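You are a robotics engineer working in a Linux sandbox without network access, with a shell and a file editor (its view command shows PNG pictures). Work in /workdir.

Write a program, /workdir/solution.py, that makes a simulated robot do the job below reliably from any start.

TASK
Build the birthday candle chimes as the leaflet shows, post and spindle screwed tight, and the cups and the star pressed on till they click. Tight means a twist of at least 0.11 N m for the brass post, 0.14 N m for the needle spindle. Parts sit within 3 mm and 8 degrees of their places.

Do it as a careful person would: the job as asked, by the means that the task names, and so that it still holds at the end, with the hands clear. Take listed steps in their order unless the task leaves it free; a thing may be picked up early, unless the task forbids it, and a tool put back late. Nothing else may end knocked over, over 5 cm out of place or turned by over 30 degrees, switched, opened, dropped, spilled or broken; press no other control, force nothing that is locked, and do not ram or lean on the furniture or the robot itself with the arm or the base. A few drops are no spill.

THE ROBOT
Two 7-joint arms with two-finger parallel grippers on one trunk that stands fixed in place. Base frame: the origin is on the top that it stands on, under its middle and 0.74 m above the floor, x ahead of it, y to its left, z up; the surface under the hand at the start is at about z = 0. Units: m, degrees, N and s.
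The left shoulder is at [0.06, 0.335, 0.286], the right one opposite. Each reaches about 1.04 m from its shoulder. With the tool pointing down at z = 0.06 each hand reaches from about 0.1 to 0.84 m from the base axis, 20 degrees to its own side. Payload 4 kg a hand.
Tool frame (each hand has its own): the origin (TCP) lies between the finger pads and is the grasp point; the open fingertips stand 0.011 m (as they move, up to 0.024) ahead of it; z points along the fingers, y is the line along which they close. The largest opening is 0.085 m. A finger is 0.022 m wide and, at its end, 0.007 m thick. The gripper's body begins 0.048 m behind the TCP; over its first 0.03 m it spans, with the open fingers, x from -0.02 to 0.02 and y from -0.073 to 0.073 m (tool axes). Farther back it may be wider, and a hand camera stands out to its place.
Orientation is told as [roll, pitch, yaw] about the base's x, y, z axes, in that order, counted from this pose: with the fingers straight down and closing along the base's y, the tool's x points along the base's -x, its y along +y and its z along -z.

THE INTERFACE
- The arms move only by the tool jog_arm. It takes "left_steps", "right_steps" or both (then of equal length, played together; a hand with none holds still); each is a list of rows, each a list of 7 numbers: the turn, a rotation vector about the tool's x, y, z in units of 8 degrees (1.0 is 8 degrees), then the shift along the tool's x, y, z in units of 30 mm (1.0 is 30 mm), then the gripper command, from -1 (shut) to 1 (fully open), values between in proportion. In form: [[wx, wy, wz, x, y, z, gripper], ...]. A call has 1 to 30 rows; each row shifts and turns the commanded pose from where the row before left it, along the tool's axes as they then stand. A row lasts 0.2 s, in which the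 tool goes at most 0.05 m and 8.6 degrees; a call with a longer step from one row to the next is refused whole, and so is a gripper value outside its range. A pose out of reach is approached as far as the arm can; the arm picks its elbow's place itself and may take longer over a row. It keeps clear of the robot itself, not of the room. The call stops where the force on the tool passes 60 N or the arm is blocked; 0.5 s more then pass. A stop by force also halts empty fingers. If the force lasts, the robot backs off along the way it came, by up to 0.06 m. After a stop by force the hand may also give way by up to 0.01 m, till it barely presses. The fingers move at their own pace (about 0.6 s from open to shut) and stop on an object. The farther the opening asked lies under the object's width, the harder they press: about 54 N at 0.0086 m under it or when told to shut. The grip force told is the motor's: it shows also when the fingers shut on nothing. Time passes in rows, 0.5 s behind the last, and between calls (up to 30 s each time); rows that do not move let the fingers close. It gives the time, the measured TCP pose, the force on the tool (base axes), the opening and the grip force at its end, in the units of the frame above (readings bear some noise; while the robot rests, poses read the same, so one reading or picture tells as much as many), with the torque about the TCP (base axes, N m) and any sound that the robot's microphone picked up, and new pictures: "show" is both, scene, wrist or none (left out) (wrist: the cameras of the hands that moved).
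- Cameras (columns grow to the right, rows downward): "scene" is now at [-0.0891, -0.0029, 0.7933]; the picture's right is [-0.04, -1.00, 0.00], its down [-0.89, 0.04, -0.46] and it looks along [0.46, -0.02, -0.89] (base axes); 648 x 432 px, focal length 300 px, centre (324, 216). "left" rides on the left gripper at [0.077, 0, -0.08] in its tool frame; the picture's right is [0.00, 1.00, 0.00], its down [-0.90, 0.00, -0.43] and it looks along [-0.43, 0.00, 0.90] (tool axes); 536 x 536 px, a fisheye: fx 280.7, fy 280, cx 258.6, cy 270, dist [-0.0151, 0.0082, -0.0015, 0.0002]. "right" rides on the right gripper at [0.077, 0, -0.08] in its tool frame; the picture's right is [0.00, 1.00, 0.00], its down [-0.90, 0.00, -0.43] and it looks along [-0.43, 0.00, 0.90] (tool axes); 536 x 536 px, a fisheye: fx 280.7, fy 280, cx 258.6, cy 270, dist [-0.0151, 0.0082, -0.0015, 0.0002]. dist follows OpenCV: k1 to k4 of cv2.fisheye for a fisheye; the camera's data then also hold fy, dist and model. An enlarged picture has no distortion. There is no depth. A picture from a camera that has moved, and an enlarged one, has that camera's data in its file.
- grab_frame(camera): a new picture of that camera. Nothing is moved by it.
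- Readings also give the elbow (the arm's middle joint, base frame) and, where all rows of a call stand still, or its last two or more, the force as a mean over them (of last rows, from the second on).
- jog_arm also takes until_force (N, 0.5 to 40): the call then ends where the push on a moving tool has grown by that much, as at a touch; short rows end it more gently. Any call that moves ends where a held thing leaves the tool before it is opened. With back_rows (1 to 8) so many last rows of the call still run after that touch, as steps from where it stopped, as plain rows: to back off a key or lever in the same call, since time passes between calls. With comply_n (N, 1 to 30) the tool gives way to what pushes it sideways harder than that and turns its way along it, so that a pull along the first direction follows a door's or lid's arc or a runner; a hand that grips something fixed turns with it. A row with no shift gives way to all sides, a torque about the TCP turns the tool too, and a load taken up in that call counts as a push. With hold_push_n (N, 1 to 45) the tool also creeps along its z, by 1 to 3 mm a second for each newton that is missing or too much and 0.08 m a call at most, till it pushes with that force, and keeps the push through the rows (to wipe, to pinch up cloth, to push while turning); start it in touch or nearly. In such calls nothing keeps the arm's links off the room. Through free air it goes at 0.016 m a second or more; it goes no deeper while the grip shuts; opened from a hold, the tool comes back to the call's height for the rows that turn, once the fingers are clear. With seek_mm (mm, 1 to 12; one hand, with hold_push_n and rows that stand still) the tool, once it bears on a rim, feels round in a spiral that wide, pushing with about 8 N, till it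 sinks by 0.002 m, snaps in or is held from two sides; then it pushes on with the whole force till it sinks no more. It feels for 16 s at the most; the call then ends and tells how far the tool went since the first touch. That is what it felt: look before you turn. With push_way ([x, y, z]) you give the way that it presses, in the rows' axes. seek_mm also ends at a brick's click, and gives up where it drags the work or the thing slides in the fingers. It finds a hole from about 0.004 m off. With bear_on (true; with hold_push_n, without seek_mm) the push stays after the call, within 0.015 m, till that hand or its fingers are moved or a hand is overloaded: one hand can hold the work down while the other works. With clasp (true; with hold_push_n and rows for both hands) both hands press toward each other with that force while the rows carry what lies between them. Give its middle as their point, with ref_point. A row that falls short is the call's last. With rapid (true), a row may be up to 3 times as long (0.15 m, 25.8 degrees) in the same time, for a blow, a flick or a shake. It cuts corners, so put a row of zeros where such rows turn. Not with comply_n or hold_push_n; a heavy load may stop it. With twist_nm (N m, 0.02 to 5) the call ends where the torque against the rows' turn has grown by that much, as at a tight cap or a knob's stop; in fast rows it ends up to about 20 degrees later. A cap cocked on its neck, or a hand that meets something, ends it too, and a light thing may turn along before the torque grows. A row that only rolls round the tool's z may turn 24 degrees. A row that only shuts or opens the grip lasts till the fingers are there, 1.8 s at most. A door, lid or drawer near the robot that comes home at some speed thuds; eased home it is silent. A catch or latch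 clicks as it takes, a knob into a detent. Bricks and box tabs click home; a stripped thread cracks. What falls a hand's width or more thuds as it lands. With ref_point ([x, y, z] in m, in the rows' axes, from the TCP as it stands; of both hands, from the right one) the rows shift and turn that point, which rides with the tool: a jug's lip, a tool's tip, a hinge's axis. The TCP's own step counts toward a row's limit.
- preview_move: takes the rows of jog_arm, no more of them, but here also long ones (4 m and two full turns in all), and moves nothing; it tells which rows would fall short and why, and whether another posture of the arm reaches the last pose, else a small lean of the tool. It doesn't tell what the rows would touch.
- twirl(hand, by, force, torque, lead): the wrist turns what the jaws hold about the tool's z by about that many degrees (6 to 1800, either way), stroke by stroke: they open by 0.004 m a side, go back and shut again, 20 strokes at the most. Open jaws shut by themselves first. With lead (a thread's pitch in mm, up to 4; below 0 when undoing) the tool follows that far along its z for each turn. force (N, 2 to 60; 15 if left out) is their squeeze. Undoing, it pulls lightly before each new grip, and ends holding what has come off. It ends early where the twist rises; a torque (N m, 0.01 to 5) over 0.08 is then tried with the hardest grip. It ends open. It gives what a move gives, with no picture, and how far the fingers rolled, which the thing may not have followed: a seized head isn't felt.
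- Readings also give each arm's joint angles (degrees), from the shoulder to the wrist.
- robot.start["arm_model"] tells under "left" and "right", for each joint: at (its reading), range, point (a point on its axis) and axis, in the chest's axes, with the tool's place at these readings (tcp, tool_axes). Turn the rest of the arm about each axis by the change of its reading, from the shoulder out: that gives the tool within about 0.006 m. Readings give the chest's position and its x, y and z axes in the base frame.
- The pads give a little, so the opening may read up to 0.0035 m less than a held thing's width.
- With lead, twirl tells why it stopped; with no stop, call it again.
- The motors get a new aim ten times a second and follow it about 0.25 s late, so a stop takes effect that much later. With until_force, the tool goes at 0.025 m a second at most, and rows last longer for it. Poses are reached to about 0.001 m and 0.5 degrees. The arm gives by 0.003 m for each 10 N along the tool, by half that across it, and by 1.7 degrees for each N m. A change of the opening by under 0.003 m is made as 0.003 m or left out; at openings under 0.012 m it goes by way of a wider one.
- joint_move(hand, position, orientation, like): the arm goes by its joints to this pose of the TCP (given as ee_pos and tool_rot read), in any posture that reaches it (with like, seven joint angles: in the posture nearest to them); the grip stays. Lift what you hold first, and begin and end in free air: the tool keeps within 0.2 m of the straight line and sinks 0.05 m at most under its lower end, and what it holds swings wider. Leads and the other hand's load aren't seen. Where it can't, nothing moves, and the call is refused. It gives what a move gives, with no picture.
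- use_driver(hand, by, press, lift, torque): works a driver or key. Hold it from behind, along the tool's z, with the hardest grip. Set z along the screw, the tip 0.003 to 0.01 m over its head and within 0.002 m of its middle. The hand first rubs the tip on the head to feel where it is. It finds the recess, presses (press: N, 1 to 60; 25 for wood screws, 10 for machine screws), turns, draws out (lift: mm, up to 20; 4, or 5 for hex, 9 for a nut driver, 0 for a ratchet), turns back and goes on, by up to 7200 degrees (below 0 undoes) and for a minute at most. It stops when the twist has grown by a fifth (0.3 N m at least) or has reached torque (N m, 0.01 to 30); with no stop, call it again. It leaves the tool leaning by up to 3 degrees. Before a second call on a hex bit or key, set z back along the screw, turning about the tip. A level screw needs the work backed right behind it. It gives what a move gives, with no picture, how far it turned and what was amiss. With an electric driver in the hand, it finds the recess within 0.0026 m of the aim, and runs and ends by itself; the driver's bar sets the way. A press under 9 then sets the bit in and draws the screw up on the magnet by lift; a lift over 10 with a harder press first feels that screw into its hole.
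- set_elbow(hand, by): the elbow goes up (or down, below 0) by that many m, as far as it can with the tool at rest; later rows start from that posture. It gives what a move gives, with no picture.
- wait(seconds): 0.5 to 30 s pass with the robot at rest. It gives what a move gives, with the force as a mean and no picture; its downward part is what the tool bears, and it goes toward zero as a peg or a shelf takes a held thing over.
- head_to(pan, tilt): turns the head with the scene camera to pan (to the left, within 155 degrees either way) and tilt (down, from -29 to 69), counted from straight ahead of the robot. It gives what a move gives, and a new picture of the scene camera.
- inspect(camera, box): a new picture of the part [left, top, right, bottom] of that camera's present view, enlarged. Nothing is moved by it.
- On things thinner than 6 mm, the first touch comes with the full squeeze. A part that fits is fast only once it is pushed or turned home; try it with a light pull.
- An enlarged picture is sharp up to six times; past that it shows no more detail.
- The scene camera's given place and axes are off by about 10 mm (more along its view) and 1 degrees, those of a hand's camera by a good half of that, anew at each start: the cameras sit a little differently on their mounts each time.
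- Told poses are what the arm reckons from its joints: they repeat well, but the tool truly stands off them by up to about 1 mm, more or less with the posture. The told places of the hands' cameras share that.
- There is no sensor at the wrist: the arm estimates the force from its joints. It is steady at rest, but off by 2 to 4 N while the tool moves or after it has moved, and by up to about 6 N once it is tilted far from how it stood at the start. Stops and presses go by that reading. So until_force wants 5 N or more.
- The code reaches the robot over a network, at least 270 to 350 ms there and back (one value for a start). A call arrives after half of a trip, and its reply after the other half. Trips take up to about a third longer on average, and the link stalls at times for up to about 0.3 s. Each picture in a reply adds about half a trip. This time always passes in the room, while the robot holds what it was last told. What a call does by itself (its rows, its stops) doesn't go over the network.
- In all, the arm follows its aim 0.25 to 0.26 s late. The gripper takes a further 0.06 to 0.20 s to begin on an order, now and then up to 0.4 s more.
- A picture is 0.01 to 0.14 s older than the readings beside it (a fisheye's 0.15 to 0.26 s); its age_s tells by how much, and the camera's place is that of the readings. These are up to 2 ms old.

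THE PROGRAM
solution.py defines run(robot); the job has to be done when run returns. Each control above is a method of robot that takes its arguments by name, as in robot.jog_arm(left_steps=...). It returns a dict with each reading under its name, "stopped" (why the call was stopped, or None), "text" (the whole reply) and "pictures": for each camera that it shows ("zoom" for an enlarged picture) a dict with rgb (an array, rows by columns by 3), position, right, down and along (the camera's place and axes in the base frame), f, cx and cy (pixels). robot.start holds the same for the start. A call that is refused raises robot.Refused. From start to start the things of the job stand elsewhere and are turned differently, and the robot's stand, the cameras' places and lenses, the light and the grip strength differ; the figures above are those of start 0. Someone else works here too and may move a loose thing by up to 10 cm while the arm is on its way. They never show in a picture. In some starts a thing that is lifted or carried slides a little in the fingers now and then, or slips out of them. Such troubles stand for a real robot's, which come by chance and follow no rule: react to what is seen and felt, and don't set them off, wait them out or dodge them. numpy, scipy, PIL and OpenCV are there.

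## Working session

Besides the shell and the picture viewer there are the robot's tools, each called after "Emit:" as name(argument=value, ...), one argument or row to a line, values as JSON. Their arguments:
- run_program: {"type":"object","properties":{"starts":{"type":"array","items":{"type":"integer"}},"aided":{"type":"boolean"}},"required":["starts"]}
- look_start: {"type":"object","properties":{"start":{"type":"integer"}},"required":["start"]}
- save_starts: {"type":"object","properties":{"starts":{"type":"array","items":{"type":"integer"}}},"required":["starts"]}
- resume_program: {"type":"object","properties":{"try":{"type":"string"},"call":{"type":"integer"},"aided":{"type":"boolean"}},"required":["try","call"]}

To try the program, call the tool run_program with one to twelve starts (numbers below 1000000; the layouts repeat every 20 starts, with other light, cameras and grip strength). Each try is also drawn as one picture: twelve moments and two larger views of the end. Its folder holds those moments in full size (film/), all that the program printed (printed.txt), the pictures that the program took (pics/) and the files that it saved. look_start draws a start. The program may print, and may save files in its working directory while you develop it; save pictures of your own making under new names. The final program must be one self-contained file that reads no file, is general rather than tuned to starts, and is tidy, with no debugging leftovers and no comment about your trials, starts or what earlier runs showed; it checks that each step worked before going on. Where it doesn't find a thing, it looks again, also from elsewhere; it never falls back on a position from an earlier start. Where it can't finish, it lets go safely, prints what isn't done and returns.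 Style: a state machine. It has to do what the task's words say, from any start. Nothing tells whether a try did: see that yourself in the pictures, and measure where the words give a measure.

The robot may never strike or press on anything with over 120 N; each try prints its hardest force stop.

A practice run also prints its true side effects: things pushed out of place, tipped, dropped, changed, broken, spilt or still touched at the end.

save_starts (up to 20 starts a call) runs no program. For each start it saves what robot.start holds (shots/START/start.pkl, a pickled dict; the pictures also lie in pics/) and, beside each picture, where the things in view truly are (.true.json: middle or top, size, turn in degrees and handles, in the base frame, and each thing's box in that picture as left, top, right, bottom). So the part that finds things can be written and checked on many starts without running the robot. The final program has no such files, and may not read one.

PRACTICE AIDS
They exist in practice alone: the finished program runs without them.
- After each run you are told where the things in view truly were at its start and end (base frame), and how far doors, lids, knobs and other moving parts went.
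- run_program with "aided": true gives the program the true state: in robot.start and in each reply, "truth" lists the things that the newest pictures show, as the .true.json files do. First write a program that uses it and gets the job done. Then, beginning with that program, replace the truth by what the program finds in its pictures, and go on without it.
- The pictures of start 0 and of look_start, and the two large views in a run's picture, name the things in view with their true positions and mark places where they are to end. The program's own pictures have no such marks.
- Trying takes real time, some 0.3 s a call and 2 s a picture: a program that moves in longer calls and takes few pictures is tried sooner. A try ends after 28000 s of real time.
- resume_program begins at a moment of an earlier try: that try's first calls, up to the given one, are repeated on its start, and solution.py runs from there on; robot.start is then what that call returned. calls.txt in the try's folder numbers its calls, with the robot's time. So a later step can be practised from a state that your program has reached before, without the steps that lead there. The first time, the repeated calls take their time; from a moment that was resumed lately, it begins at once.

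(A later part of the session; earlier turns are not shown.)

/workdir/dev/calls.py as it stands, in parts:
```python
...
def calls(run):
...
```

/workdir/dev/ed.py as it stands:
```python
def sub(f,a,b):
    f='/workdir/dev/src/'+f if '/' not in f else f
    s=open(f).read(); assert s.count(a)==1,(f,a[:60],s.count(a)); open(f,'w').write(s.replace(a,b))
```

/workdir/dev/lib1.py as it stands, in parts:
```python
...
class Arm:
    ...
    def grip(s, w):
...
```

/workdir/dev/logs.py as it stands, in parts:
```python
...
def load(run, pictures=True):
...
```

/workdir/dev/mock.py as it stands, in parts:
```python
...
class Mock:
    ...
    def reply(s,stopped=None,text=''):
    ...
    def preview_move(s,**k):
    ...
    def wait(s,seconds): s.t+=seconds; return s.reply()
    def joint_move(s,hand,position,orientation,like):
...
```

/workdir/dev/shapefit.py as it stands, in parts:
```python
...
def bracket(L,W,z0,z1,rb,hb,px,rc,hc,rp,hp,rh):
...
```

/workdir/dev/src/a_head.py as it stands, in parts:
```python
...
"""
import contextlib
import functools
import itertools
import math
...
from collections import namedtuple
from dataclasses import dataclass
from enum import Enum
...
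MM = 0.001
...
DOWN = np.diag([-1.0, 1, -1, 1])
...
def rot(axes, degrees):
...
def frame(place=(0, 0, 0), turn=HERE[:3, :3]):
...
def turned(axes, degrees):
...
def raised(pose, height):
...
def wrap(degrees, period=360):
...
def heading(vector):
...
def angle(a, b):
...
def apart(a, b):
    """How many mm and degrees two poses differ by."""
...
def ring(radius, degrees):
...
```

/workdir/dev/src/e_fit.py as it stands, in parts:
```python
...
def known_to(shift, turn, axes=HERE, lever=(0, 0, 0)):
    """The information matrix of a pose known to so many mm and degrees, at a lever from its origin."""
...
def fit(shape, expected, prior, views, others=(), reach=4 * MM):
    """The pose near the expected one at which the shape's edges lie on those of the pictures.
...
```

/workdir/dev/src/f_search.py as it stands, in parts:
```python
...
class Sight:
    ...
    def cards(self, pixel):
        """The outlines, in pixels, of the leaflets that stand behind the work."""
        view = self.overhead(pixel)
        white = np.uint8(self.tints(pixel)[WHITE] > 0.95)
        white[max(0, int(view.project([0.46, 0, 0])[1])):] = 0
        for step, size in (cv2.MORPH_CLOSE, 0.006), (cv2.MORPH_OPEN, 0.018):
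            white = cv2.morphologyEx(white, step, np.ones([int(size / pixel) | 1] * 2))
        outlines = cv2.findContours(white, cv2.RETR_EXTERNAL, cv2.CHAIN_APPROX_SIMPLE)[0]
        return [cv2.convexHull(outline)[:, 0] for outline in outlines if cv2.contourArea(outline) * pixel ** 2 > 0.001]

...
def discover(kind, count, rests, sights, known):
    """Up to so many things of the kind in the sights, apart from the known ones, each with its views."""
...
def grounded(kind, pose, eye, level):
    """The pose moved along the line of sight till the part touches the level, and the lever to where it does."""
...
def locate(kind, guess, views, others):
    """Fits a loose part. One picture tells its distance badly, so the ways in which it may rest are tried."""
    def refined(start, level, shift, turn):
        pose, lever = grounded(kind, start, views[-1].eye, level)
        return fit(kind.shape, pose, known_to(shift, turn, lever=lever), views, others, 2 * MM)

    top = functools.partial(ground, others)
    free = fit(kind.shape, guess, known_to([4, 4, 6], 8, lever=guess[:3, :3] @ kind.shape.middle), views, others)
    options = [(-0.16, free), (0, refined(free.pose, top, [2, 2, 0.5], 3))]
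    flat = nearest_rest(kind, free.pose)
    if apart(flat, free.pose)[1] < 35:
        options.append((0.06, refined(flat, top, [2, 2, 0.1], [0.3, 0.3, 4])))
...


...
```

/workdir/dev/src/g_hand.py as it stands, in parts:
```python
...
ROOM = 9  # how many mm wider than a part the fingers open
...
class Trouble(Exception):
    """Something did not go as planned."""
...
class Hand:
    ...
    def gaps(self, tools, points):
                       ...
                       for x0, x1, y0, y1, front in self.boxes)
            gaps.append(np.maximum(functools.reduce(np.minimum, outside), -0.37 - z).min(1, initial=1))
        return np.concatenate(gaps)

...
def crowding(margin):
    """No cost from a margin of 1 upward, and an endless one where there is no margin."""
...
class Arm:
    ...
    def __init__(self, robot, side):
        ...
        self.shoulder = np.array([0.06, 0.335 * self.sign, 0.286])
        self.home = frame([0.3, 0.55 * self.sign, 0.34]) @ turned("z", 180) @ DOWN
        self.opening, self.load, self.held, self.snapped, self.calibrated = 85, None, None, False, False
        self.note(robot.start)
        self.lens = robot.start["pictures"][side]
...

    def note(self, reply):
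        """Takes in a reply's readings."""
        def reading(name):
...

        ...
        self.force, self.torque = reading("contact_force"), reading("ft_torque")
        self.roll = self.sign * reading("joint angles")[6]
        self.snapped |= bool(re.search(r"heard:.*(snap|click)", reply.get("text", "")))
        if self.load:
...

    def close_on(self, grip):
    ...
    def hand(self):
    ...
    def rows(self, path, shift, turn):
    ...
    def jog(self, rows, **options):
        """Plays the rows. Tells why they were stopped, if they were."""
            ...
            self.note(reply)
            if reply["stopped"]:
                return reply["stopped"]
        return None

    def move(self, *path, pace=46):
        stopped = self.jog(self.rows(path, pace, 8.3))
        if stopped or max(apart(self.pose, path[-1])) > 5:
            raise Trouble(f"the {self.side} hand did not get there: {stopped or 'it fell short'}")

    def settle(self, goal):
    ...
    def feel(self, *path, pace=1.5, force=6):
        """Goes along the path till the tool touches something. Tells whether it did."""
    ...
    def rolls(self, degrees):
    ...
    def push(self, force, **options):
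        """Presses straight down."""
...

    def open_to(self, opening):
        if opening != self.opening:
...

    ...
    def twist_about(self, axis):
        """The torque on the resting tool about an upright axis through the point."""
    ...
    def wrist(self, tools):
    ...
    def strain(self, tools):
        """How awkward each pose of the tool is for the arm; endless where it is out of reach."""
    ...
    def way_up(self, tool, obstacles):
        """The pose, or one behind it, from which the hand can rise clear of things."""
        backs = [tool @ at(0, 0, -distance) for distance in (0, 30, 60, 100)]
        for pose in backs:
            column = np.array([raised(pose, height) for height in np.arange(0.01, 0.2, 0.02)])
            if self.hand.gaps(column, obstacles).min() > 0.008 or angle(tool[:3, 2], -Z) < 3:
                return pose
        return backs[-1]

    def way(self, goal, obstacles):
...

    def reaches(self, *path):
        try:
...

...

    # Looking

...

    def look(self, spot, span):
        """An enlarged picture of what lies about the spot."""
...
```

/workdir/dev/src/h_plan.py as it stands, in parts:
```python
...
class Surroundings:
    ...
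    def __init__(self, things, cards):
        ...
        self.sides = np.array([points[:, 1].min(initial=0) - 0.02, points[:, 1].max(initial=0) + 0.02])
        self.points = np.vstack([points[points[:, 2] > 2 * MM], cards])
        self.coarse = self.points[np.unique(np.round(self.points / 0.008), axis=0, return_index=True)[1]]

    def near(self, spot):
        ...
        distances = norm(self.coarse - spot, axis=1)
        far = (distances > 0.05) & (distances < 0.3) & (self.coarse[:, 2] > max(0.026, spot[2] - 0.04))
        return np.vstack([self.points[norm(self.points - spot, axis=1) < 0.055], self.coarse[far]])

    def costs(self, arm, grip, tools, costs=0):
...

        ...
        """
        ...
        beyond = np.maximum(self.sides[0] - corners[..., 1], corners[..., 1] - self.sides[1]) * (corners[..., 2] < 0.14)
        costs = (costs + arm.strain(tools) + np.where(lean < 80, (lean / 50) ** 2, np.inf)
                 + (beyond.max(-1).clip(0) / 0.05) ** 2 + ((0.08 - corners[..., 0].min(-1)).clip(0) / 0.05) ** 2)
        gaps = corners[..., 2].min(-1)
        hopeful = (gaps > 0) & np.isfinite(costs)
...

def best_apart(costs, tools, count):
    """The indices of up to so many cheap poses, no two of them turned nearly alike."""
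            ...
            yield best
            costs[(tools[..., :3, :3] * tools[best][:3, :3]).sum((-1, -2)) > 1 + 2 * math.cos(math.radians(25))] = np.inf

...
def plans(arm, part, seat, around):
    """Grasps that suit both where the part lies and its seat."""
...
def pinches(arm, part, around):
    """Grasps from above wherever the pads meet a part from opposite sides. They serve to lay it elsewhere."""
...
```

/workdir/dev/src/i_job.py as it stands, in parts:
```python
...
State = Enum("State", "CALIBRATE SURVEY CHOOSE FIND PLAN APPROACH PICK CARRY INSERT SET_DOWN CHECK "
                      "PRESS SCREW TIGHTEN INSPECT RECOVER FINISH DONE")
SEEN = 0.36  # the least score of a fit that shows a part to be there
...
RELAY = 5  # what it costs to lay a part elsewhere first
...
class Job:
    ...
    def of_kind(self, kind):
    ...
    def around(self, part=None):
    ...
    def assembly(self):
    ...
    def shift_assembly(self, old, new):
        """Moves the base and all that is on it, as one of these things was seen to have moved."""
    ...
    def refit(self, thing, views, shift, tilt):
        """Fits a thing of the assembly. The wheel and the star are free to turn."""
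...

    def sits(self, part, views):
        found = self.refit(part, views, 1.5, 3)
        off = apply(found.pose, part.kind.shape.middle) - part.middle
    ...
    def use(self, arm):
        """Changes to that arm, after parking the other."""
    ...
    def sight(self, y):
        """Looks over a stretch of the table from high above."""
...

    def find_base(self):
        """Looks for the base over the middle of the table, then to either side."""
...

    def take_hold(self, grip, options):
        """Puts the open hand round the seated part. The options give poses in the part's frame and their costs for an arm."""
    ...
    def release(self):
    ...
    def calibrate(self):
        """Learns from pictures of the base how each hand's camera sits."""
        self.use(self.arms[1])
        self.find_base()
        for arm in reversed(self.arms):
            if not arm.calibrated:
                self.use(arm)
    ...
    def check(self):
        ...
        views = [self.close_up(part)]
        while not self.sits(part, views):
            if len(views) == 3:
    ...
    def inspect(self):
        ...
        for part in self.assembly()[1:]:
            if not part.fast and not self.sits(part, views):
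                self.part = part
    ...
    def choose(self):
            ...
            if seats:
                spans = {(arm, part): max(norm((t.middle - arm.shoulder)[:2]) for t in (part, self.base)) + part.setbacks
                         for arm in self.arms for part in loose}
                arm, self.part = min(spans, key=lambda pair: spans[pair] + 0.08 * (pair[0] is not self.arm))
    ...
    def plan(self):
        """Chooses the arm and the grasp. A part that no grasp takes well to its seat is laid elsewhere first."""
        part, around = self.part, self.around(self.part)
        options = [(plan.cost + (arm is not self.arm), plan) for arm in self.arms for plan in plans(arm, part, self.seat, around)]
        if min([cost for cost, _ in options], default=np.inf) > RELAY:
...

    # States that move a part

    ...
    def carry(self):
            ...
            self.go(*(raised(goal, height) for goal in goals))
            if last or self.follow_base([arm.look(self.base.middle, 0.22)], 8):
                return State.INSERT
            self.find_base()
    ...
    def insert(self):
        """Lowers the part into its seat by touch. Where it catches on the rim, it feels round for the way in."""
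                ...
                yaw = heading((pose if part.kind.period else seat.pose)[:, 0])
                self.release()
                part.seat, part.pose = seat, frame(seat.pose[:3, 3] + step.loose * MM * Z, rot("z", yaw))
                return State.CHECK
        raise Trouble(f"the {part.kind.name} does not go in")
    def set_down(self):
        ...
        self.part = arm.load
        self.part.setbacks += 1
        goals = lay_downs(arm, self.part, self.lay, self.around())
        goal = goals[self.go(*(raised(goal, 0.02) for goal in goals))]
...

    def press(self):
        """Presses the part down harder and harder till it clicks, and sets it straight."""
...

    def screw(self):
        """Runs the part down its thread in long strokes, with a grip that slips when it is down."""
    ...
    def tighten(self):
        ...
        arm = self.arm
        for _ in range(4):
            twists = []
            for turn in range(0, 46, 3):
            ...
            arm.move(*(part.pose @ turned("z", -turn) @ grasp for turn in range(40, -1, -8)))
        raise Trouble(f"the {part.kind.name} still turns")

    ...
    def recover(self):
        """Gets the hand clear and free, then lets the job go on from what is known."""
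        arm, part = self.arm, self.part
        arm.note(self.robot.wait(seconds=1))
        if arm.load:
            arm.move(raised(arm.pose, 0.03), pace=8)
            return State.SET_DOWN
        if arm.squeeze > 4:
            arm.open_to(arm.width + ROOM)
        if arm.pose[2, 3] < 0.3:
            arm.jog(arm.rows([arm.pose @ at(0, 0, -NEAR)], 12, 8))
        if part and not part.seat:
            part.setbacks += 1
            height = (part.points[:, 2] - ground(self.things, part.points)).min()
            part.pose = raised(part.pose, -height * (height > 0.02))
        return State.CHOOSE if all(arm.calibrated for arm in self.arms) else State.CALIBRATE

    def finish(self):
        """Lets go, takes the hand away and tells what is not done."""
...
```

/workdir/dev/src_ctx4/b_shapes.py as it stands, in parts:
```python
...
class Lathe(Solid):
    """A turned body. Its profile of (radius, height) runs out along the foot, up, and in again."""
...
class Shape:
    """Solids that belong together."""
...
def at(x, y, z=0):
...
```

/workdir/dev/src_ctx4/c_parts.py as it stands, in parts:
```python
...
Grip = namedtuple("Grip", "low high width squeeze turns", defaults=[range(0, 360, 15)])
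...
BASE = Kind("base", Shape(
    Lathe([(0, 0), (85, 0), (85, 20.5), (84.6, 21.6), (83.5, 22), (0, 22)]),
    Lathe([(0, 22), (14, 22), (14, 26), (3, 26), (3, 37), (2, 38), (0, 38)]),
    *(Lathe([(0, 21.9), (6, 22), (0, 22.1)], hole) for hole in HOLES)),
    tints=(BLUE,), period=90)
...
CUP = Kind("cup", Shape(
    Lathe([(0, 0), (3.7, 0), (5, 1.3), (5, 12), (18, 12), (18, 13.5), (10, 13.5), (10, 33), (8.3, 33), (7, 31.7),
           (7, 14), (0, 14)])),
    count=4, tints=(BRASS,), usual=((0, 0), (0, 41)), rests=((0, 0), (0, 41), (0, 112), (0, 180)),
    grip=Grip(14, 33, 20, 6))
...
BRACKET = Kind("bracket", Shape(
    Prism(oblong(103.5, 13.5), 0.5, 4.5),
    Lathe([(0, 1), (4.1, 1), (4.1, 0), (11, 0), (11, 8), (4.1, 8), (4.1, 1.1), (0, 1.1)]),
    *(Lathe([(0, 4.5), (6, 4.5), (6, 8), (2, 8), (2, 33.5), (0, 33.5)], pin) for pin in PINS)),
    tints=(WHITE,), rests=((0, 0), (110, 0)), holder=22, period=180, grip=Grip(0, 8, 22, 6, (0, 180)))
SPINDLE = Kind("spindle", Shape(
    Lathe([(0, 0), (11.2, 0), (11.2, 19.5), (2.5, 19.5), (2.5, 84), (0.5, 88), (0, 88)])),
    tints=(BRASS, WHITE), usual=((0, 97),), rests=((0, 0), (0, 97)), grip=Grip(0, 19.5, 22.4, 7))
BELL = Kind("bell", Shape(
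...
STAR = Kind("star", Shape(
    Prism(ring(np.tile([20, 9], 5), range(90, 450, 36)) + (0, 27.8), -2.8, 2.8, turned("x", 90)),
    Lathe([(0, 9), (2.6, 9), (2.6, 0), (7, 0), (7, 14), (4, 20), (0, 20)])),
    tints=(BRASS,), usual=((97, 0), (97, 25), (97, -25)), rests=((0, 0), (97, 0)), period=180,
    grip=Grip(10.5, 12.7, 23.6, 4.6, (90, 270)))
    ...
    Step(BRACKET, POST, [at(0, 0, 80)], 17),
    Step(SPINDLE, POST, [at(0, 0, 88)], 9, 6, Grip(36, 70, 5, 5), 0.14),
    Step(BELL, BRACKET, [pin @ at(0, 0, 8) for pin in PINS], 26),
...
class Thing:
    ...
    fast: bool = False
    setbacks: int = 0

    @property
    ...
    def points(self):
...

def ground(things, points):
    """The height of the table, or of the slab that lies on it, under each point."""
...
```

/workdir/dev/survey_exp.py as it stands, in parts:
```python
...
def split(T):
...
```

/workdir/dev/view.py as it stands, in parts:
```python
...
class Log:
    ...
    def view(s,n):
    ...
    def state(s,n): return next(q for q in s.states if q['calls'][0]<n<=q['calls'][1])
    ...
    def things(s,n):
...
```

```bash
cd /workdir; cat > /tmp/t.py <<'E'
exec(open('/workdir/dev/view.py').read().split("if __name__")[0])
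for s in (0,1,5):
    L=Log(f'020_start{s}')
    for key in ('bracket','star','wheel'):
      last=None; out=[]
      for n,(name,args,r) in enumerate(L.calls):
        for t in r.get('truth') or []:
                if key in t['name']:
                    k=(round(t['centre'][2],3),t.get('yaw'),t['tilt'])
                    if k!=last: out.append((n,L.state(n)['name'][:4] if n else '',*k)); last=k
      print(s,key,out[-7:])
E
python3 /tmp/t.py 2>&1 | cut -c1-500; ls runs/020_start0; cat runs/020_start0/*.txt | grep -i -m5 "true\|place" | cut -c1-300; ls start0/pics; python3 -c "
import json;d=json.load(open('/workdir/shots/0/pics/000_scene.true.json'));print({k:v for k,v in d.items() if k!='things'});[print(t) for t in d['things']]" | cut -c1-260
```

```text
0 bracket [(422, 'inse', 0.155, -100.0, 1), (425, 'inse', 0.142, -100.0, 0), (426, 'inse', 0.142, -100.0, 1), (427, 'inse', 0.123, -100.0, 0), (487, 'scre', 0.123, -101.0, 0), (497, 'scre', 0.123, -100.0, 0), (512, 'scre', 0.123, -101.0, 0)]
0 star [(648, 'inse', 0.262, -136.0, 0), (650, 'inse', 0.249, -145.0, 0), (652, 'inse', 0.239, -145.0, 1), (653, 'inse', 0.239, -145.0, 0), (661, 'pres', 0.239, -144.0, 0), (662, 'pres', 0.238, -144.0, 0), (664, 'pres', 0.238, -136.0, 0)]
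0 wheel [(612, 'inse', 0.211, -10.0, 1), (613, 'inse', 0.212, -10.0, 1), (615, 'inse', 0.199, -10.0, 0), (617, 'inse', 0.175, -10.0, 0), (652, 'inse', 0.175, -10.0, 1), (653, 'inse', 0.175, -10.0, 0), (664, 'pres', 0.175, -2.0, 0)]
1 bracket [(417, 'inse', 0.123, -101.0, 0), (445, 'inse', 0.123, -100.0, 0), (468, 'scre', 0.123, -101.0, 0), (473, 'scre', 0.123, -102.0, 0), (483, 'scre', 0.123, -101.0, 0), (515, 'tigh', 0.123, -102.0, 0), (571, 'inse', 0.123, -101.0, 0)]
1 star [(705, 'pick', 0.048, 138.0, 97), (706, 'set_', 0.047, 138.0, 97), (707, 'set_', 0.036, 153.0, 97), (708, 'set_', 0.018, 154.0, 96), (709, 'set_', 0.018, 154.0, 97), (722, 'pick', 0.018, 155.0, 97), (723, 'pick', 0.049, 155.0, 97)]
1 wheel [(592, 'carr', 0.265, 79.0, 1), (593, 'carr', 0.266, 79.0, 1), (594, 'inse', 0.212, 79.0, 0), (597, 'inse', 0.2, 79.0, 0), (598, 'inse', 0.2, 79.0, 1), (599, 'inse', 0.175, 79.0, 1), (601, 'inse', 0.175, 79.0, 0)]
5 bracket [(434, 'carr', 0.164, -89.0, 1), (436, 'inse', 0.154, -89.0, 1), (439, 'inse', 0.143, -89.0, 1), (441, 'inse', 0.123, -89.0, 0), (509, 'scre', 0.123, -88.0, 0), (524, 'scre', 0.123, -89.0, 0), (594, 'inse', 0.123, -88.0, 0)]
5 star [(657, 'inse', 0.262, -158.0, 1), (660, 'inse', 0.25, -180.0, 0), (661, 'inse', 0.239, -180.0, 1), (662, 'inse', 0.239, -180.0, 0), (671, 'pres', 0.238, -180.0, 0), (672, 'pres', 0.238, 180.0, 0), (673, 'pres', 0.238, 112.0, 0)]
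5 wheel [(622, 'inse', 0.175, 90.0, 0), (623, 'inse', 0.175, 91.0, 0), (661, 'inse', 0.175, 90.0, 1), (662, 'inse', 0.175, 90.0, 0), (670, 'pres', 0.175, 90.0, 1), (671, 'pres', 0.175, 90.0, 0), (673, 'pres', 0.175, 23.0, 0)]
calls.txt
film
film.png
log.pkl
pics
printed.txt
solution.py
trace.txt
000_left.json
000_left.png
000_right.json
000_right.png
000_scene.json
000_scene.png
{'time_s': 0.0}
{'name': 'blue chime base', 'centre': [0.216, 0.05, 0.019], 'size': [0.17, 0.17, 0.038], 'yaw': 171.0, 'tilt': 0, 'foot_top_z': [0.0, 0.038], 'box': [268, 223, 331, 283]}
{'name': 'red chime candle', 'centre': [0.358, 0.387, 0.051], 'size': [0.013, 0.013, 0.09], 'yaw': -88.0, 'tilt': 0, 'foot_top_z': [0.006, 0.096], 'box': [172, 198, 186, 213]}
{'name': 'red chime candle', 'centre': [0.361, 0.327, 0.051], 'size': [0.013, 0.013, 0.09], 'yaw': -88.0, 'tilt': 0, 'foot_top_z': [0.006, 0.096], 'box': [194, 195, 207, 211]}
{'name': 'red chime candle', 'centre': [0.363, 0.267, 0.051], 'size': [0.013, 0.013, 0.09], 'yaw': -88.0, 'tilt': 0, 'foot_top_z': [0.006, 0.096], 'box': [216, 194, 227, 210]}
{'name': 'red chime candle', 'centre': [0.365, 0.207, 0.051], 'size': [0.013, 0.013, 0.09], 'yaw': -88.0, 'tilt': 0, 'foot_top_z': [0.006, 0.096], 'box': [238, 192, 248, 208]}
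{'name': 'steel bell bracket', 'centre': [0.256, -0.177, 0.039], 'size': [0.104, 0.022, 0.034], 'yaw': -97.0, 'tilt': 0, 'foot_top_z': [0.022, 0.056], 'box': [362, 226, 400, 237]}
{'name': 'copper bell', 'centre': [0.468, -0.134, 0.016], 'size': [0.036, 0.036, 0.02], 'yaw': 99.0, 'tilt': 23, 'foot_top_z': [0.0, 0.033], 'box': [351, 169, 363, 179]}
{'name': 'copper bell', 'centre': [0.199, -0.207, 0.016], 'size': [0.036, 0.036, 0.02], 'yaw': 64.0, 'tilt': 21, 'foot_top_z': [-0.002, 0.034], 'box': [387, 246, 401, 259]}
{'name': 'brass vane wheel', 'centre': [0.416, -0.301, 0.053], 'size': [0.128, 0.128, 0.094], 'yaw': -91.0, 'tilt': 7, 'foot_top_z': [-0.002, 0.107], 'box': [393, 158, 439, 201]}
{'name': 'brass candle cup', 'centre': [0.197, 0.421, 0.017], 'size': [0.036, 0.036, 0.033], 'yaw': 106.0, 'tilt': 0, 'foot_top_z': [0.0, 0.033], 'box': [154, 259, 168, 271]}
{'name': 'brass candle cup', 'centre': [0.348, 0.437, 0.015], 'size': [0.036, 0.036, 0.033], 'yaw': -27.0, 'tilt': 41, 'foot_top_z': [-0.014, 0.044], 'box': [158, 210, 172, 222]}
{'name': 'brass candle cup', 'centre': [0.182, 0.217, 0.017], 'size': [0.036, 0.036, 0.033], 'yaw': 95.0, 'tilt': 0, 'foot_top_z': [0.0, 0.033], 'box': [231, 260, 244, 273]}
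{'name': 'brass candle cup', 'centre': [0.441, 0.328, 0.017], 'size': [0.036, 0.036, 0.033], 'yaw': -118.0, 'tilt': 0, 'foot_top_z': [0.0, 0.033], 'box': [202, 181, 214, 192]}
{'name': 'brass post', 'centre': [0.346, -0.143, 0.061], 'size': [0.022, 0.022, 0.097], 'yaw': -97.0, 'tilt': 0, 'foot_top_z': [0.012, 0.109], 'box': [360, 189, 372, 211]}
{'name': 'needle spindle', 'centre': [0.234, -0.419, 0.008], 'size': [0.022, 0.022, 0.088], 'yaw': 11.0, 'tilt': 97, 'foot_top_z': [-0.01, 0.026], 'box': [450, 234, 484, 245]}
{'name': 'yellow star', 'centre': [0.313, -0.151, 0.018], 'size': [0.038, 0.014, 0.048], 'yaw': 92.0, 'tilt': 97, 'foot_top_z': [0.006, 0.029], 'box': [361, 210, 374, 224]}
```

```bash
cd /workdir; cat > /tmp/t.py <<'E'
exec(open('/workdir/dev/view.py').read().split("if __name__")[0])
for d in sorted(glob.glob('/workdir/runs/020*')):
    L=Log(d.split('/')[-1])
    for n,(name,args,r) in enumerate(L.calls):
        t=r.get('text','')
        for l in t.split('\n'):
            if ('reach' in l and 'every row' not in l): print(d[-7:],n,L.state(n)['name'],name[:4],r.get('stopped'),'|',l[:230])
E
python3 /tmp/t.py 2>&1 | awk 'NR<=3 || /jog/' | head -20; python3 /tmp/t.py | grep -c prev
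```

```text
_start1 633 plan prev None | left hand would fall short: row 8, 9, 10 (row 8: the arm would meet the other arm; short by 0.015 m and 2.0 degrees; another posture of the arm reaches the last pose)
_start1 636 plan prev None | right hand would fall short: row 9, 10 (row 9: joint 1 at its end (1 is at the shoulder); short by 0.163 m and 0.0 degrees; another posture of the arm reaches the last pose)
_start1 637 plan prev None | right hand would fall short: row 9, 10 (row 9: joint 1 at its end (1 is at the shoulder); short by 0.159 m and 0.0 degrees; another posture of the arm reaches the last pose)
_start8 280 press jog_ None | left hand out of reach, approached as far as the arm can: row 8 (row 8: joint 1, 7 at its end (1 is at the shoulder); short by 0.004 m and 0.0 degrees)
_start8 288 press jog_ None | left hand out of reach, approached as far as the arm can: row 7 (row 7: joint 1, 7 at its end (1 is at the shoulder); short by 0.004 m and 0.0 degrees)
23
```

```bash
cd /workdir; python3 dev/calls.py 020_start8 274 290 | cut -c1-230; python3 dev/calls.py 020_start3 160 168 | cut -c1-200
```

```text
274 jog_arm l 3r d=[-0.0 -0.0 -35.0] w=[-0.0 -0.0 0.0] g28.4  t517 p=[303.4 84.4 90.6] r=[0.1 0.1 -169.3] F=[0.0 -0.5 0.6] Tz=-0.03 w28.8/0
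275 inspect l 
276 jog_arm l 1r d=[0.0 0.0 0.0] w=[0.0 0.0 0.0] g29.0  t519 p=[303.2 84.2 90.2] r=[0.1 0.0 -169.3] F=[0.1 -0.6 0.5] Tz=-0.04 w28.8/0
277 preview l 7r d=[-0.1 -0.1 3.2] w=[0.1 0.0 -56.5] g29.0 every row is in reach
278 jog_arm l 13r d=[-0.1 -0.1 3.2] w=[0.1 0.0 -56.5] g29.0  t523 p=[303.5 83.8 86.9] r=[-0.1 -0.3 -112.4] F=[-0.6 -1.0 1.2] Tz=-0.05 w28.8/0
279 inspect l 
280 jog_arm l 15r d=[0.9 -0.2 34.9] w=[-0.1 0.3 0.4] g29.0 {until_force: 8} t526 p=[304.6 87.0 72.9] r=[-0.1 -0.3 -112.9] F=[0.2 1.6 2.4] Tz=0.1 w28.8/0
281 jog_arm l 1r d=[0.0 0.0 0.0] w=[0.0 0.0 0.0] g10.0  t528 p=[304.7 86.9 73.0] r=[-0.1 -0.3 -112.9] F=[0.2 1.6 2.3] Tz=0.09 w10.1/0
282 wait r {seconds: 1} t529 p=[299.6 -550.5 338.8] r=[-0.1 -0.1 -179.9] F=[-1.3 -0.3 0.3] Tz=-0.27 w28.8/0
283 jog_arm l 3r d=[0.0 0.0 -35.0] w=[0.0 -0.0 -0.0] g10.0  t531 p=[304.8 86.9 108.1] r=[0.0 -0.3 -112.9] F=[-0.2 -0.1 -0.3] Tz=-0.13 w10.1/0
284 jog_arm l 1r d=[0.0 0.0 0.0] w=[0.0 0.0 0.0] g29.0  t532 p=[304.6 86.8 107.8] r=[-0.1 -0.3 -112.9] F=[0.0 0.0 -0.5] Tz=-0.13 w28.8/0
285 preview l 3r d=[-2.2 -0.0 20.8] w=[-0.1 0.3 -0.1] g29.0 every row is in reach
286 jog_arm l 4r d=[-2.3 -0.1 20.8] w=[-0.1 0.3 -0.1] g29.0  t534 p=[303.8 84.1 86.3] r=[-0.1 0.0 -112.9] F=[-1.7 2.9 1.8] Tz=-0.02 w28.8/0
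287 inspect l 
288 jog_arm l 14r d=[0.5 -0.3 34.3] w=[-0.1 -0.0 -0.1] g29.0 {until_force: 8} t537 p=[305.1 86.9 73.0] r=[-0.1 0.0 -112.8] F=[-0.4 0.1 3.2] Tz=-0.22 w28.8/0
289 jog_arm l 1r d=[0.0 0.0 0.0] w=[0.0 0.0 0.0] g10.0  t539 p=[305.1 86.9 73.0] r=[-0.1 0.0 -112.8] F=[-0.4 0.1 3.5] Tz=-0.22 w10.1/0
160 jog_arm r 2r d=[-12.8 1.0 2.4] w=[0.1 -0.5 0.2] g14.0  t296 p=[266.7 0.3 56.5] r=[-0.4 74.4 -25.4] F=[-0.9 -1.7 -2.1] Tz=-0.19 w19.7/24
161 jog_arm r 1r d=[0.3 0.3 0.3] w=[-0.2 0.2 0.0] g14.0  t297 p=[266.8 0.2 56.6] r=[-0.4 74.4 -25.4] F=[-1.0 -1.5 -1.9] Tz=-0.18 w19.7/24
162 jog_arm r 10r d=[-14.2 0.3 4.5] w=[-0.2 0.2 0.0] g14.0 {until_force: 6} t300 p=[266.7 0.7 46.7] r=[0.3 74.8 -25.1] F=[-0.6 -0.7 0.8] Tz=-0.21 w19.7/24 STOP stopped in row 10 (right hand): the forc
163 jog_arm r 1r d=[0.0 0.0 0.0] w=[0.0 0.0 0.0] g28.7  t301 p=[266.7 0.7 46.6] r=[0.2 74.8 -25.1] F=[-0.4 -0.7 -0.6] Tz=-0.19 w28.7/0
164 jog_arm r 3r d=[-0.0 0.0 -35.0] w=[-0.0 0.0 -0.0] g28.7  t302 p=[297.2 -13.8 55.6] r=[0.4 74.7 -24.9] F=[1.0 -0.3 -0.4] Tz=-0.03 w28.7/0
165 inspect r 
166 jog_arm r 1r d=[0.0 0.0 0.0] w=[0.0 0.0 0.0] g29.0  t304 p=[296.5 -13.6 55.5] r=[0.3 74.8 -25.1] F=[0.9 -0.3 -0.3] Tz=-0.01 w28.7/0
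167 preview r 11r d=[248.2 6.6 156.2] w=[14.1 -73.0 -21.6] g29.0 every row is in reach
168 jog_arm r 27r d=[253.7 8.2 153.1] w=[14.1 -73.0 -21.6] g29.0  t306 p=[348.1 -34.1 78.7] r=[2.5 74.4 -22.3] F=[0.7 -0.6 0.2] Tz=-0.19 w28.7/0 STOP stopped in row 4 (right hand): the force on the to
```

```bash
cd /workdir; cp -r dev/src dev/src_020; cat > /tmp/e.py <<'E'
import sys; sys.path.insert(0,'/workdir/dev')
from ed import sub
sub('a_head.py','import contextlib\n','import contextlib\nimport copy\n')
sub('a_head.py','from dataclasses import dataclass','from dataclasses import dataclass, field')
# E
sub('c_parts.py','''    Lathe([(0, 0), (11.2, 0), (11.2, 19.5), (2.5, 19.5), (2.5, 84), (0.5, 88), (0, 88)])),''',
 '''    Lathe([(0, 0), (11, 0), (11, 18.3), (2.8, 18.3), (2.8, 84), (0.5, 88), (0, 88)])),''')
sub('c_parts.py','Grip(0, 19.5, 22.4, 7)','Grip(0, 18.3, 22, 7)')
sub('c_parts.py','Grip(36, 70, 5, 5)','Grip(36, 70, 5.8, 5.8)')
sub('c_parts.py','''    setbacks: int = 0
''','''    moves: int = 0  # how often it was laid elsewhere
    failures: list = field(default_factory=list)  # the tool's poses in the grasps that went wrong
''')
sub('c_parts.py','''def ground(things, points):''','''def joined(things):
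    """The things as one shape, in the frame of the first."""
    solids = []
    for thing in things:
        for solid in map(copy.copy, thing.kind.shape.solids):
            solid.pose = inv(things[0].pose) @ thing.pose @ solid.pose
            solid.back = inv(solid.pose)
            solids.append(solid)
    return Shape(*solids)


def ground(things, points):''')
# F
sub('f_search.py','''    options = [(-0.16, free), (0, refined(free.pose, top, [2, 2, 0.5], 3))]
''','''    options = [(0, refined(free.pose, top, [2, 2, 0.5], 3))]
    if grounded(kind, free.pose, views[-1].eye, top)[0][2, 3] < free.pose[2, 3] + 3 * MM:
        options.append((-0.16, free))
''')
sub('f_search.py','[0.46, 0, 0]','[0.42, 0, 0]')
# hand
sub('g_hand.py','-0.37 - z','-0.41 - z')
sub('g_hand.py','frame([0.3, 0.55 * self.sign, 0.34]) @ turned("z", 180) @ DOWN','frame([0.24, 0.71 * self.sign, 0.36]) @ turned("z", 180) @ DOWN')
sub('g_hand.py','''        self.opening, self.load, self.held, self.snapped, self.calibrated = 85, None, None, False, False
''','''        self.opening, self.load, self.held = 85, None, None
        self.snapped = self.cramped = self.calibrated = False
''')
sub('g_hand.py','''        self.roll = self.sign * reading("joint angles")[6]
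''','''        self.swivel, self.roll = self.sign * reading("joint angles")[[2, 6]]
''')
sub('g_hand.py','''            if reply["stopped"]:
''','''            if "out of reach" in reply["text"] or "leant on" in reply["text"]:
                self.cramped = True
                raise Trouble(f"the {self.side} arm has no room to go on")
            if reply["stopped"]:
''')
sub('g_hand.py','''        stopped = self.jog(self.rows(path, pace, 8.3))
        if stopped or''','''        stopped = self.jog(self.rows(path, pace, 8.3))
        if not stopped and max(apart(self.pose, path[-1])) > 3:
            stopped = self.jog(self.rows(path[-1:], pace, 8.3))
        if stopped or''')
sub('g_hand.py','''    def open_to(self, opening):''','''    def ease(self, force):
        """Rises till the tool presses down with little more than that force."""
        for _ in range(3):
            if self.force[2] > force + 5:
                self.jog(self.rows([raised(self.pose, 0.25 * MM * (self.force[2] - force))], 8, 8))

    def open_to(self, opening):''')
sub('g_hand.py','''        backs = [tool @ at(0, 0, -distance) for distance in (0, 30, 60, 100)]
        for pose in backs:
            column = np.array([raised(pose, height) for height in np.arange(0.01, 0.2, 0.02)])
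            if self.hand.gaps(column, obstacles).min() > 0.008 or angle(tool[:3, 2], -Z) < 3:
                return pose
        return backs[-1]
''','''        if angle(tool[:3, 2], -Z) < 3:
            return tool
        backs = np.array([tool @ at(0, 0, -distance) for distance in range(0, 101, 20)])
        gaps = [self.hand.gaps(np.array([raised(pose, height) for height in np.arange(0, 0.2, 0.02)]), obstacles).min()
                for pose in backs]
        behind = np.minimum.accumulate(np.r_[1, self.hand.gaps(backs[1:], obstacles)])
        return backs[np.argmax(np.minimum(gaps, 0.008) + np.minimum(behind, 0))]
''')
sub('g_hand.py',open('/workdir/dev/src/g_hand.py').read().split('    def reaches(self')[1].split('    # Looking')[0].join(['    def reaches(self','']),
'''    def rise(self, height, obstacles):
        """Goes up clear of things, to that height or as far as it can."""
        clear = self.way_up(self.pose, obstacles)
        with contextlib.suppress(Trouble):
            self.jog(self.rows([clear, raised(clear, max(0, height - clear[2, 3]))], 30, 8.3))

    def unwind(self, goal, obstacles):
        """Brings the arm back into its elbow-up posture, high above the table and toward the goal."""
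        self.rise(0.4, obstacles)
        if self.pose[2, 3] < 0.3:
            raise Trouble(f"the {self.side} hand cannot rise")
        way = float(np.clip(heading(self.wrist(goal)), -50, 50))
        place = [*(self.shoulder[:2] + ring(0.42, way)[0]).tolist(), 0.4]
        self.note(self.robot.joint_move(hand=self.side, position=place, orientation=[0, 0, wrap(180 + way)],
                                        like=[-self.sign * way, 15, 0, 75, 0, 90, 0]))
        self.cramped = False

    def route(self, goal, obstacles):
        """The way to the goal, if the arm can go it."""
        if self.cramped or abs(self.swivel) > 55 and not self.load:
            self.unwind(goal, obstacles)
        path = self.way(goal, obstacles)
        with contextlib.suppress(self.robot.Refused):
            preview = self.robot.preview_move(**{f"{self.side}_steps": self.rows(path, 1000, 90)})
            if "every row is in reach" in preview["text"]:
                return path
        return None

    def travel(self, goals, obstacles):
        """Goes to the first of the goals that it can reach, and tells which that is."""
        for _ in range(2):
            for number, goal in enumerate(goals):
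                path = self.route(goal, obstacles)
                if path:
                    self.move(*path)
                    return number
            self.cramped = True
        raise Trouble(f"the {self.side} arm finds no way there")

''')
# plan
sub('h_plan.py','(distances < 0.3)','(distances < 0.45)')
sub('h_plan.py','''        self.points = np.vstack([points[''','''        self.wall = cards[:, 0].min(initial=0.55) + 0.2
        self.points = np.vstack([points[''')
sub('h_plan.py','''        costs = (costs + arm.strain(tools) + np.where(lean < 80, (lean / 50) ** 2, np.inf)
''','''        costs = (costs + arm.strain(tools) + np.where(lean < 80, (lean / 50) ** 2, np.inf)
                 + crowding((self.wall - 0.06 - (arm.wrist(tools) + arm.shoulder)[..., 0]) / 0.08)
''')
sub('h_plan.py','''def best_apart(costs, tools, count):''','''def alike(tools, tool):
    """Which of the poses are turned nearly as the one."""
    return (tools[..., :3, :3] * tool[:3, :3]).sum((-1, -2)) > 1 + 2 * math.cos(math.radians(25))


def best_apart(costs, tools, count):''')
sub('h_plan.py','''costs[(tools[..., :3, :3] * tools[best][:3, :3]).sum((-1, -2)) > 1 + 2 * math.cos(math.radians(25))] = np.inf''','costs[alike(tools, tools[best])] = np.inf')
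# job
sub('i_job.py',open('/workdir/dev/src/i_job.py').read().split('    def find_base(self')[1].split('    def take_hold')[0].join(['    def find_base(self','']),
'''    def bases(self):
        """Looks for the base over the middle of the table, then to either side. Yields its poses and views."""
        for y in 0, 0.2, -0.2:
            for base, views in discover(BASE, 1, BASE.rests, [self.sight(y)], []):
                yield frame(base.pose[:3, 3] * [1, 1, 0], rot("z", heading(base.pose[:, 0]))), views
        raise Trouble("the base is not to be seen")

    def find_base(self):
        for pose, views in self.bases():
            moved = frame(pose[:3, 3], self.base.pose[:3, :3])
            if self.follow_base(views, 12, [moved @ turned("z", yaw) for yaw in sorted(range(-90, 90, 15), key=abs)]):
                return

    def follow_base(self, views, shift, guesses=None):
        """Finds the base with all that is on it, up to so many mm from where it is expected. Tells if it is there."""
        shape, prior = joined(self.assembly()), known_to([shift, shift, 0.01], [0.01, 0.01, 4])
        fits = [fit(shape, guess, prior, views, [self.arm.load] * bool(self.arm.load), shift * MM)
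                for guess in guesses or [self.base.pose]]
        best = max(found.score for found in fits)
        if best > SEEN:
            self.shift_assembly(self.base.pose, next(found.pose for found in fits if found.score > best - 0.01))
        return best > SEEN

''')
sub('i_job.py','''        self.use(self.arms[1])
        self.find_base()
''','''        self.use(self.arms[1])
        self.base = Thing(BASE, next(self.bases())[0])
        self.things = [self.base]
''')
sub('i_job.py','''    def sits(self, part, views):
        found = self.refit(part, views, 1.5, 3)''','''    def sits(self, part, view):
        found = self.refit(part, [view], 1.5, 3)''')
sub('i_job.py','while not self.sits(part, views):','while not self.sits(part, views[-1]):')
sub('i_job.py','if not part.fast and not self.sits(part, views):','if not part.fast and not any(self.sits(part, view) for view in views):')
sub('i_job.py','+ part.setbacks\n                         for arm','+ len(part.failures)\n                         for arm')
sub('i_job.py',open('/workdir/dev/src/i_job.py').read().split('        part, around = self.part, self.around(self.part)\n')[1].split('    # States that move a part')[0],
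'''
        def cost(plan):
            return (plan.cost + (plan.arm is not self.arm) + (plan.place is None) * (RELAY + 2 * part.moves)
                    + 1.5 * sum(alike(tool, part.pose @ plan.grasp) for tool in part.failures))

        options = [plan for arm in self.arms for plan in plans(arm, part, self.seat, around)]
        options += [plan for arm in self.arms for plan in pinches(arm, part, around)]
        for plan in sorted(options, key=cost):
            self.use(plan.arm)
            goals = [part.pose @ plan.grasp] + [plan.place] * (plan.place is not None)
            if all(plan.arm.route(goal, around.coarse) for goal in goals):
                self.chosen = plan
                return State.APPROACH
        self.arm.cramped = True
        raise Trouble(f"there is no way to grasp the {part.kind.name}")

''')
sub('i_job.py','self.follow_base([arm.look(self.base.middle, 0.22)], 8):\n                return State.INSERT','self.follow_base([arm.look(seat.carrier.middle, 0.22)], 8):\n                return State.INSERT')
sub('i_job.py','''                self.release()
                part.seat, part.pose = seat, frame(seat.pose[:3, 3] + step.loose * MM * Z, rot("z", yaw))
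''','''                arm.load, part.seat, part.pose = None, seat, frame(seat.pose[:3, 3] + step.loose * MM * Z, rot("z", yaw))
                self.release()
''')
sub('i_job.py','self.part.setbacks += 1\n        goals','self.part.moves += 1\n        goals')
E
python3 /tmp/e.py; grep -n "setbacks\|reaches\|unwind" dev/src/*.py
```

```text
dev/src/g_hand.py:266:    def unwind(self, goal, obstacles):
dev/src/g_hand.py:280:            self.unwind(goal, obstacles)
dev/src/i_job.py:481:            part.setbacks += 1
```

```bash
cd /workdir; cat > /tmp/t.py <<'E'
exec(open('/workdir/dev/view.py').read().split("if __name__")[0])
for d in sorted(glob.glob(f'/workdir/runs/020*')):
    L=Log(d.split('/')[-1])
    for q in L.states:
        if q['name']=='screw':
            k,p=q['snap']['things'][q['snap']['part']][:2]; h=('left','right')[q['snap']['arm']]; out=[]
            T=lambda r:(np.array(r[h+'_ft_torque'])+np.cross(np.array(r[h+'_ee_pos'])-p[:3,3],r[h+'_contact_force']))[2]
            for n in range(q['calls'][0]+1,q['calls'][1]):
                name,args,r=L.calls[n]
                if name=='jog_arm' and h+'_steps' in args and len(args[h+'_steps'])>10 and r[h+'_finger_force']>5:
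                    out.append(f'{T(r)-T(L.calls[n+1][2]):.2f}/{r[h+"_finger_force"]:.0f}')
            print(d[-7:],k[:4],' '.join(out))
E
python3 /tmp/t.py 2>&1 | cut -c1-200
```

```text
_start0 post 0.03/16 0.01/16 0.05/16 0.18/16 0.05/20
_start0 spin 0.01/52 -0.11/52 0.01/52 0.05/52 0.06/52 0.06/52 0.03/52 0.06/52 -0.06/52 0.10/52
_start1 post 0.05/17 0.08/17 0.02/16 0.06/16 -0.03/16
_start1 spin 0.19/57 -0.01/58 0.02/58 0.09/58 0.03/58 -0.05/58 0.05/58 0.10/58 0.22/58 0.07/57
_start3 post 0.19/18 0.11/19 -0.05/20 0.13/20 0.11/20
_start5 post 0.04/19 -0.01/17 -0.04/18 0.07/18 0.09/18
_start5 spin 0.01/62 -0.03/62 0.07/62 -0.09/62 -0.04/62 -0.10/62 -0.01/62 -0.06/62 0.01/62 -0.08/62
_start6 post -0.04/16 0.07/16 0.01/16 0.06/18 0.08/17
_start7 post -0.10/20 0.00/20 -0.01/19 -0.07/20 -0.21/18
_start8 post 0.10/19 -0.01/19 0.20/19 0.11/20 0.21/19
```

```bash
cd /workdir; cat > /tmp/e.py <<'E'
import sys; sys.path.insert(0,'/workdir/dev')
from ed import sub
S=lambda:open('/workdir/dev/src/i_job.py').read()
def block(a,b,new): sub('i_job.py',a+S().split(a)[1].split(b)[0],new)
block('    def press(self):','    def screw(self):','''    def clicked(self):
        return any(arm.snapped for arm in self.arms)

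    def press(self):
        """Presses the part down harder and harder till it clicks. A cup that was not heard is tried with a pull."""
        part, hold = self.part, self.part.seat.step.hold
        self.take_hold(hold, self.from_above)
        arm = self.arm
        arm.close_on(hold)
        idle = arm.force[2]
        for force in 12, 22, 32, 45:
            if not self.clicked():
                arm.push(force)
        if not self.clicked():
            arm.feel(raised(arm.pose, -4 * MM), pace=0.7, force=8)
        arm.ease(idle)
        part.fast = self.clicked()
        if not part.fast and part.kind is CUP:
            part.fast = arm.feel(raised(arm.pose, 4 * MM), pace=0.7, force=5)
            arm.feel(raised(arm.pose, -5 * MM), pace=0.7, force=10)
        if part.fast:
            part.pose[2, 3] = part.seat.pose[2, 3]
        if part.kind is STAR:
            self.square_star()
        self.release()
        if not part.fast:
            raise Trouble(f"the {part.kind.name} did not click")
        return State.CHOOSE

    def square_star(self):
        """Turns the held star, and the wheel with it, to stand along the bracket."""
        star, arm = self.part, self.arm
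        turn = wrap(heading(self.of_kind(BRACKET)[0].pose[:, 0]) - heading(star.pose[:, 0]), 180)
        if abs(arm.roll - turn) > 160:
            turn -= math.copysign(180, turn)
        arm.jog(arm.rolls(-turn))
        for thing in star, star.seat.carrier:
            thing.pose = thing.pose @ turned("z", turn)

''')
block('''        for _ in range(4):
            twists = []''','''        raise Trouble(f"the {part.kind.name} still turns")''','''        idle = []
        for _ in range(4):
            twists = []
            for turn in range(0, 49, 3):
                arm.move(part.pose @ turned("z", -turn) @ grasp)
                (idle if turn <= 12 else twists).append(arm.twist_about(part.middle))
                if turn == 12:
                    arm.close_on(grip)
                if len(twists) >= 3 and np.mean(twists[-3:]) - np.mean(idle) > step.twist + 0.13:
                    part.fast = True
                    self.release()
                    return State.CHOOSE
            arm.open_to(grip.width + ROOM)
            arm.move(*(part.pose @ turned("z", -turn) @ grasp for turn in range(40, -1, -8)))
''')
block('''        arm, part = self.arm, self.part
        arm.note(self.robot.wait''','    def finish(self):','''        arm, part = self.arm, self.part
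        arm.note(self.robot.wait(seconds=1))
        if self.chosen:
            part.failures.append(self.chosen.pick)
        if arm.load:
            arm.jog(arm.rows([raised(arm.pose, 0.03)], 8, 8))
            return State.SET_DOWN
        if arm.squeeze > 4:
            arm.open_to(arm.width + ROOM)
        if part and not part.seat:
            height = (part.points[:, 2] - ground(self.things, part.points)).min()
            part.pose = raised(part.pose, -height * (height > 0.02))
        arm.rise(min(arm.pose[2, 3] + 0.05, 0.3), self.around().coarse)
        return State.CHOOSE if all(arm.calibrated for arm in self.arms) else State.CALIBRATE

''')
E
python3 /tmp/e.py; grep -n "chosen" dev/src/*.py
```

```text
dev/src/f_search.py:39:    chosen = np.searchsorted(length, (np.arange(60) + 0.5) / 60 * length[-1])
dev/src/f_search.py:40:    return points[chosen], ways[chosen]
dev/src/i_job.py:24:        self.base = self.part = self.seat = self.chosen = self.lay = None
dev/src/i_job.py:300:                self.chosen = plan
dev/src/i_job.py:309:        part, plan, arm, others = self.part, self.chosen, self.arm, self.others(self.part)
dev/src/i_job.py:325:        part, plan, arm = self.part, self.chosen, self.arm
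dev/src/i_job.py:340:            goals = easiest(arm, tools, self.around().costs(arm, self.chosen.grip, raised(tools, (seat.step.loose + 2) * MM)))
dev/src/i_job.py:486:        if self.chosen:
dev/src/i_job.py:487:            part.failures.append(self.chosen.pick)
```

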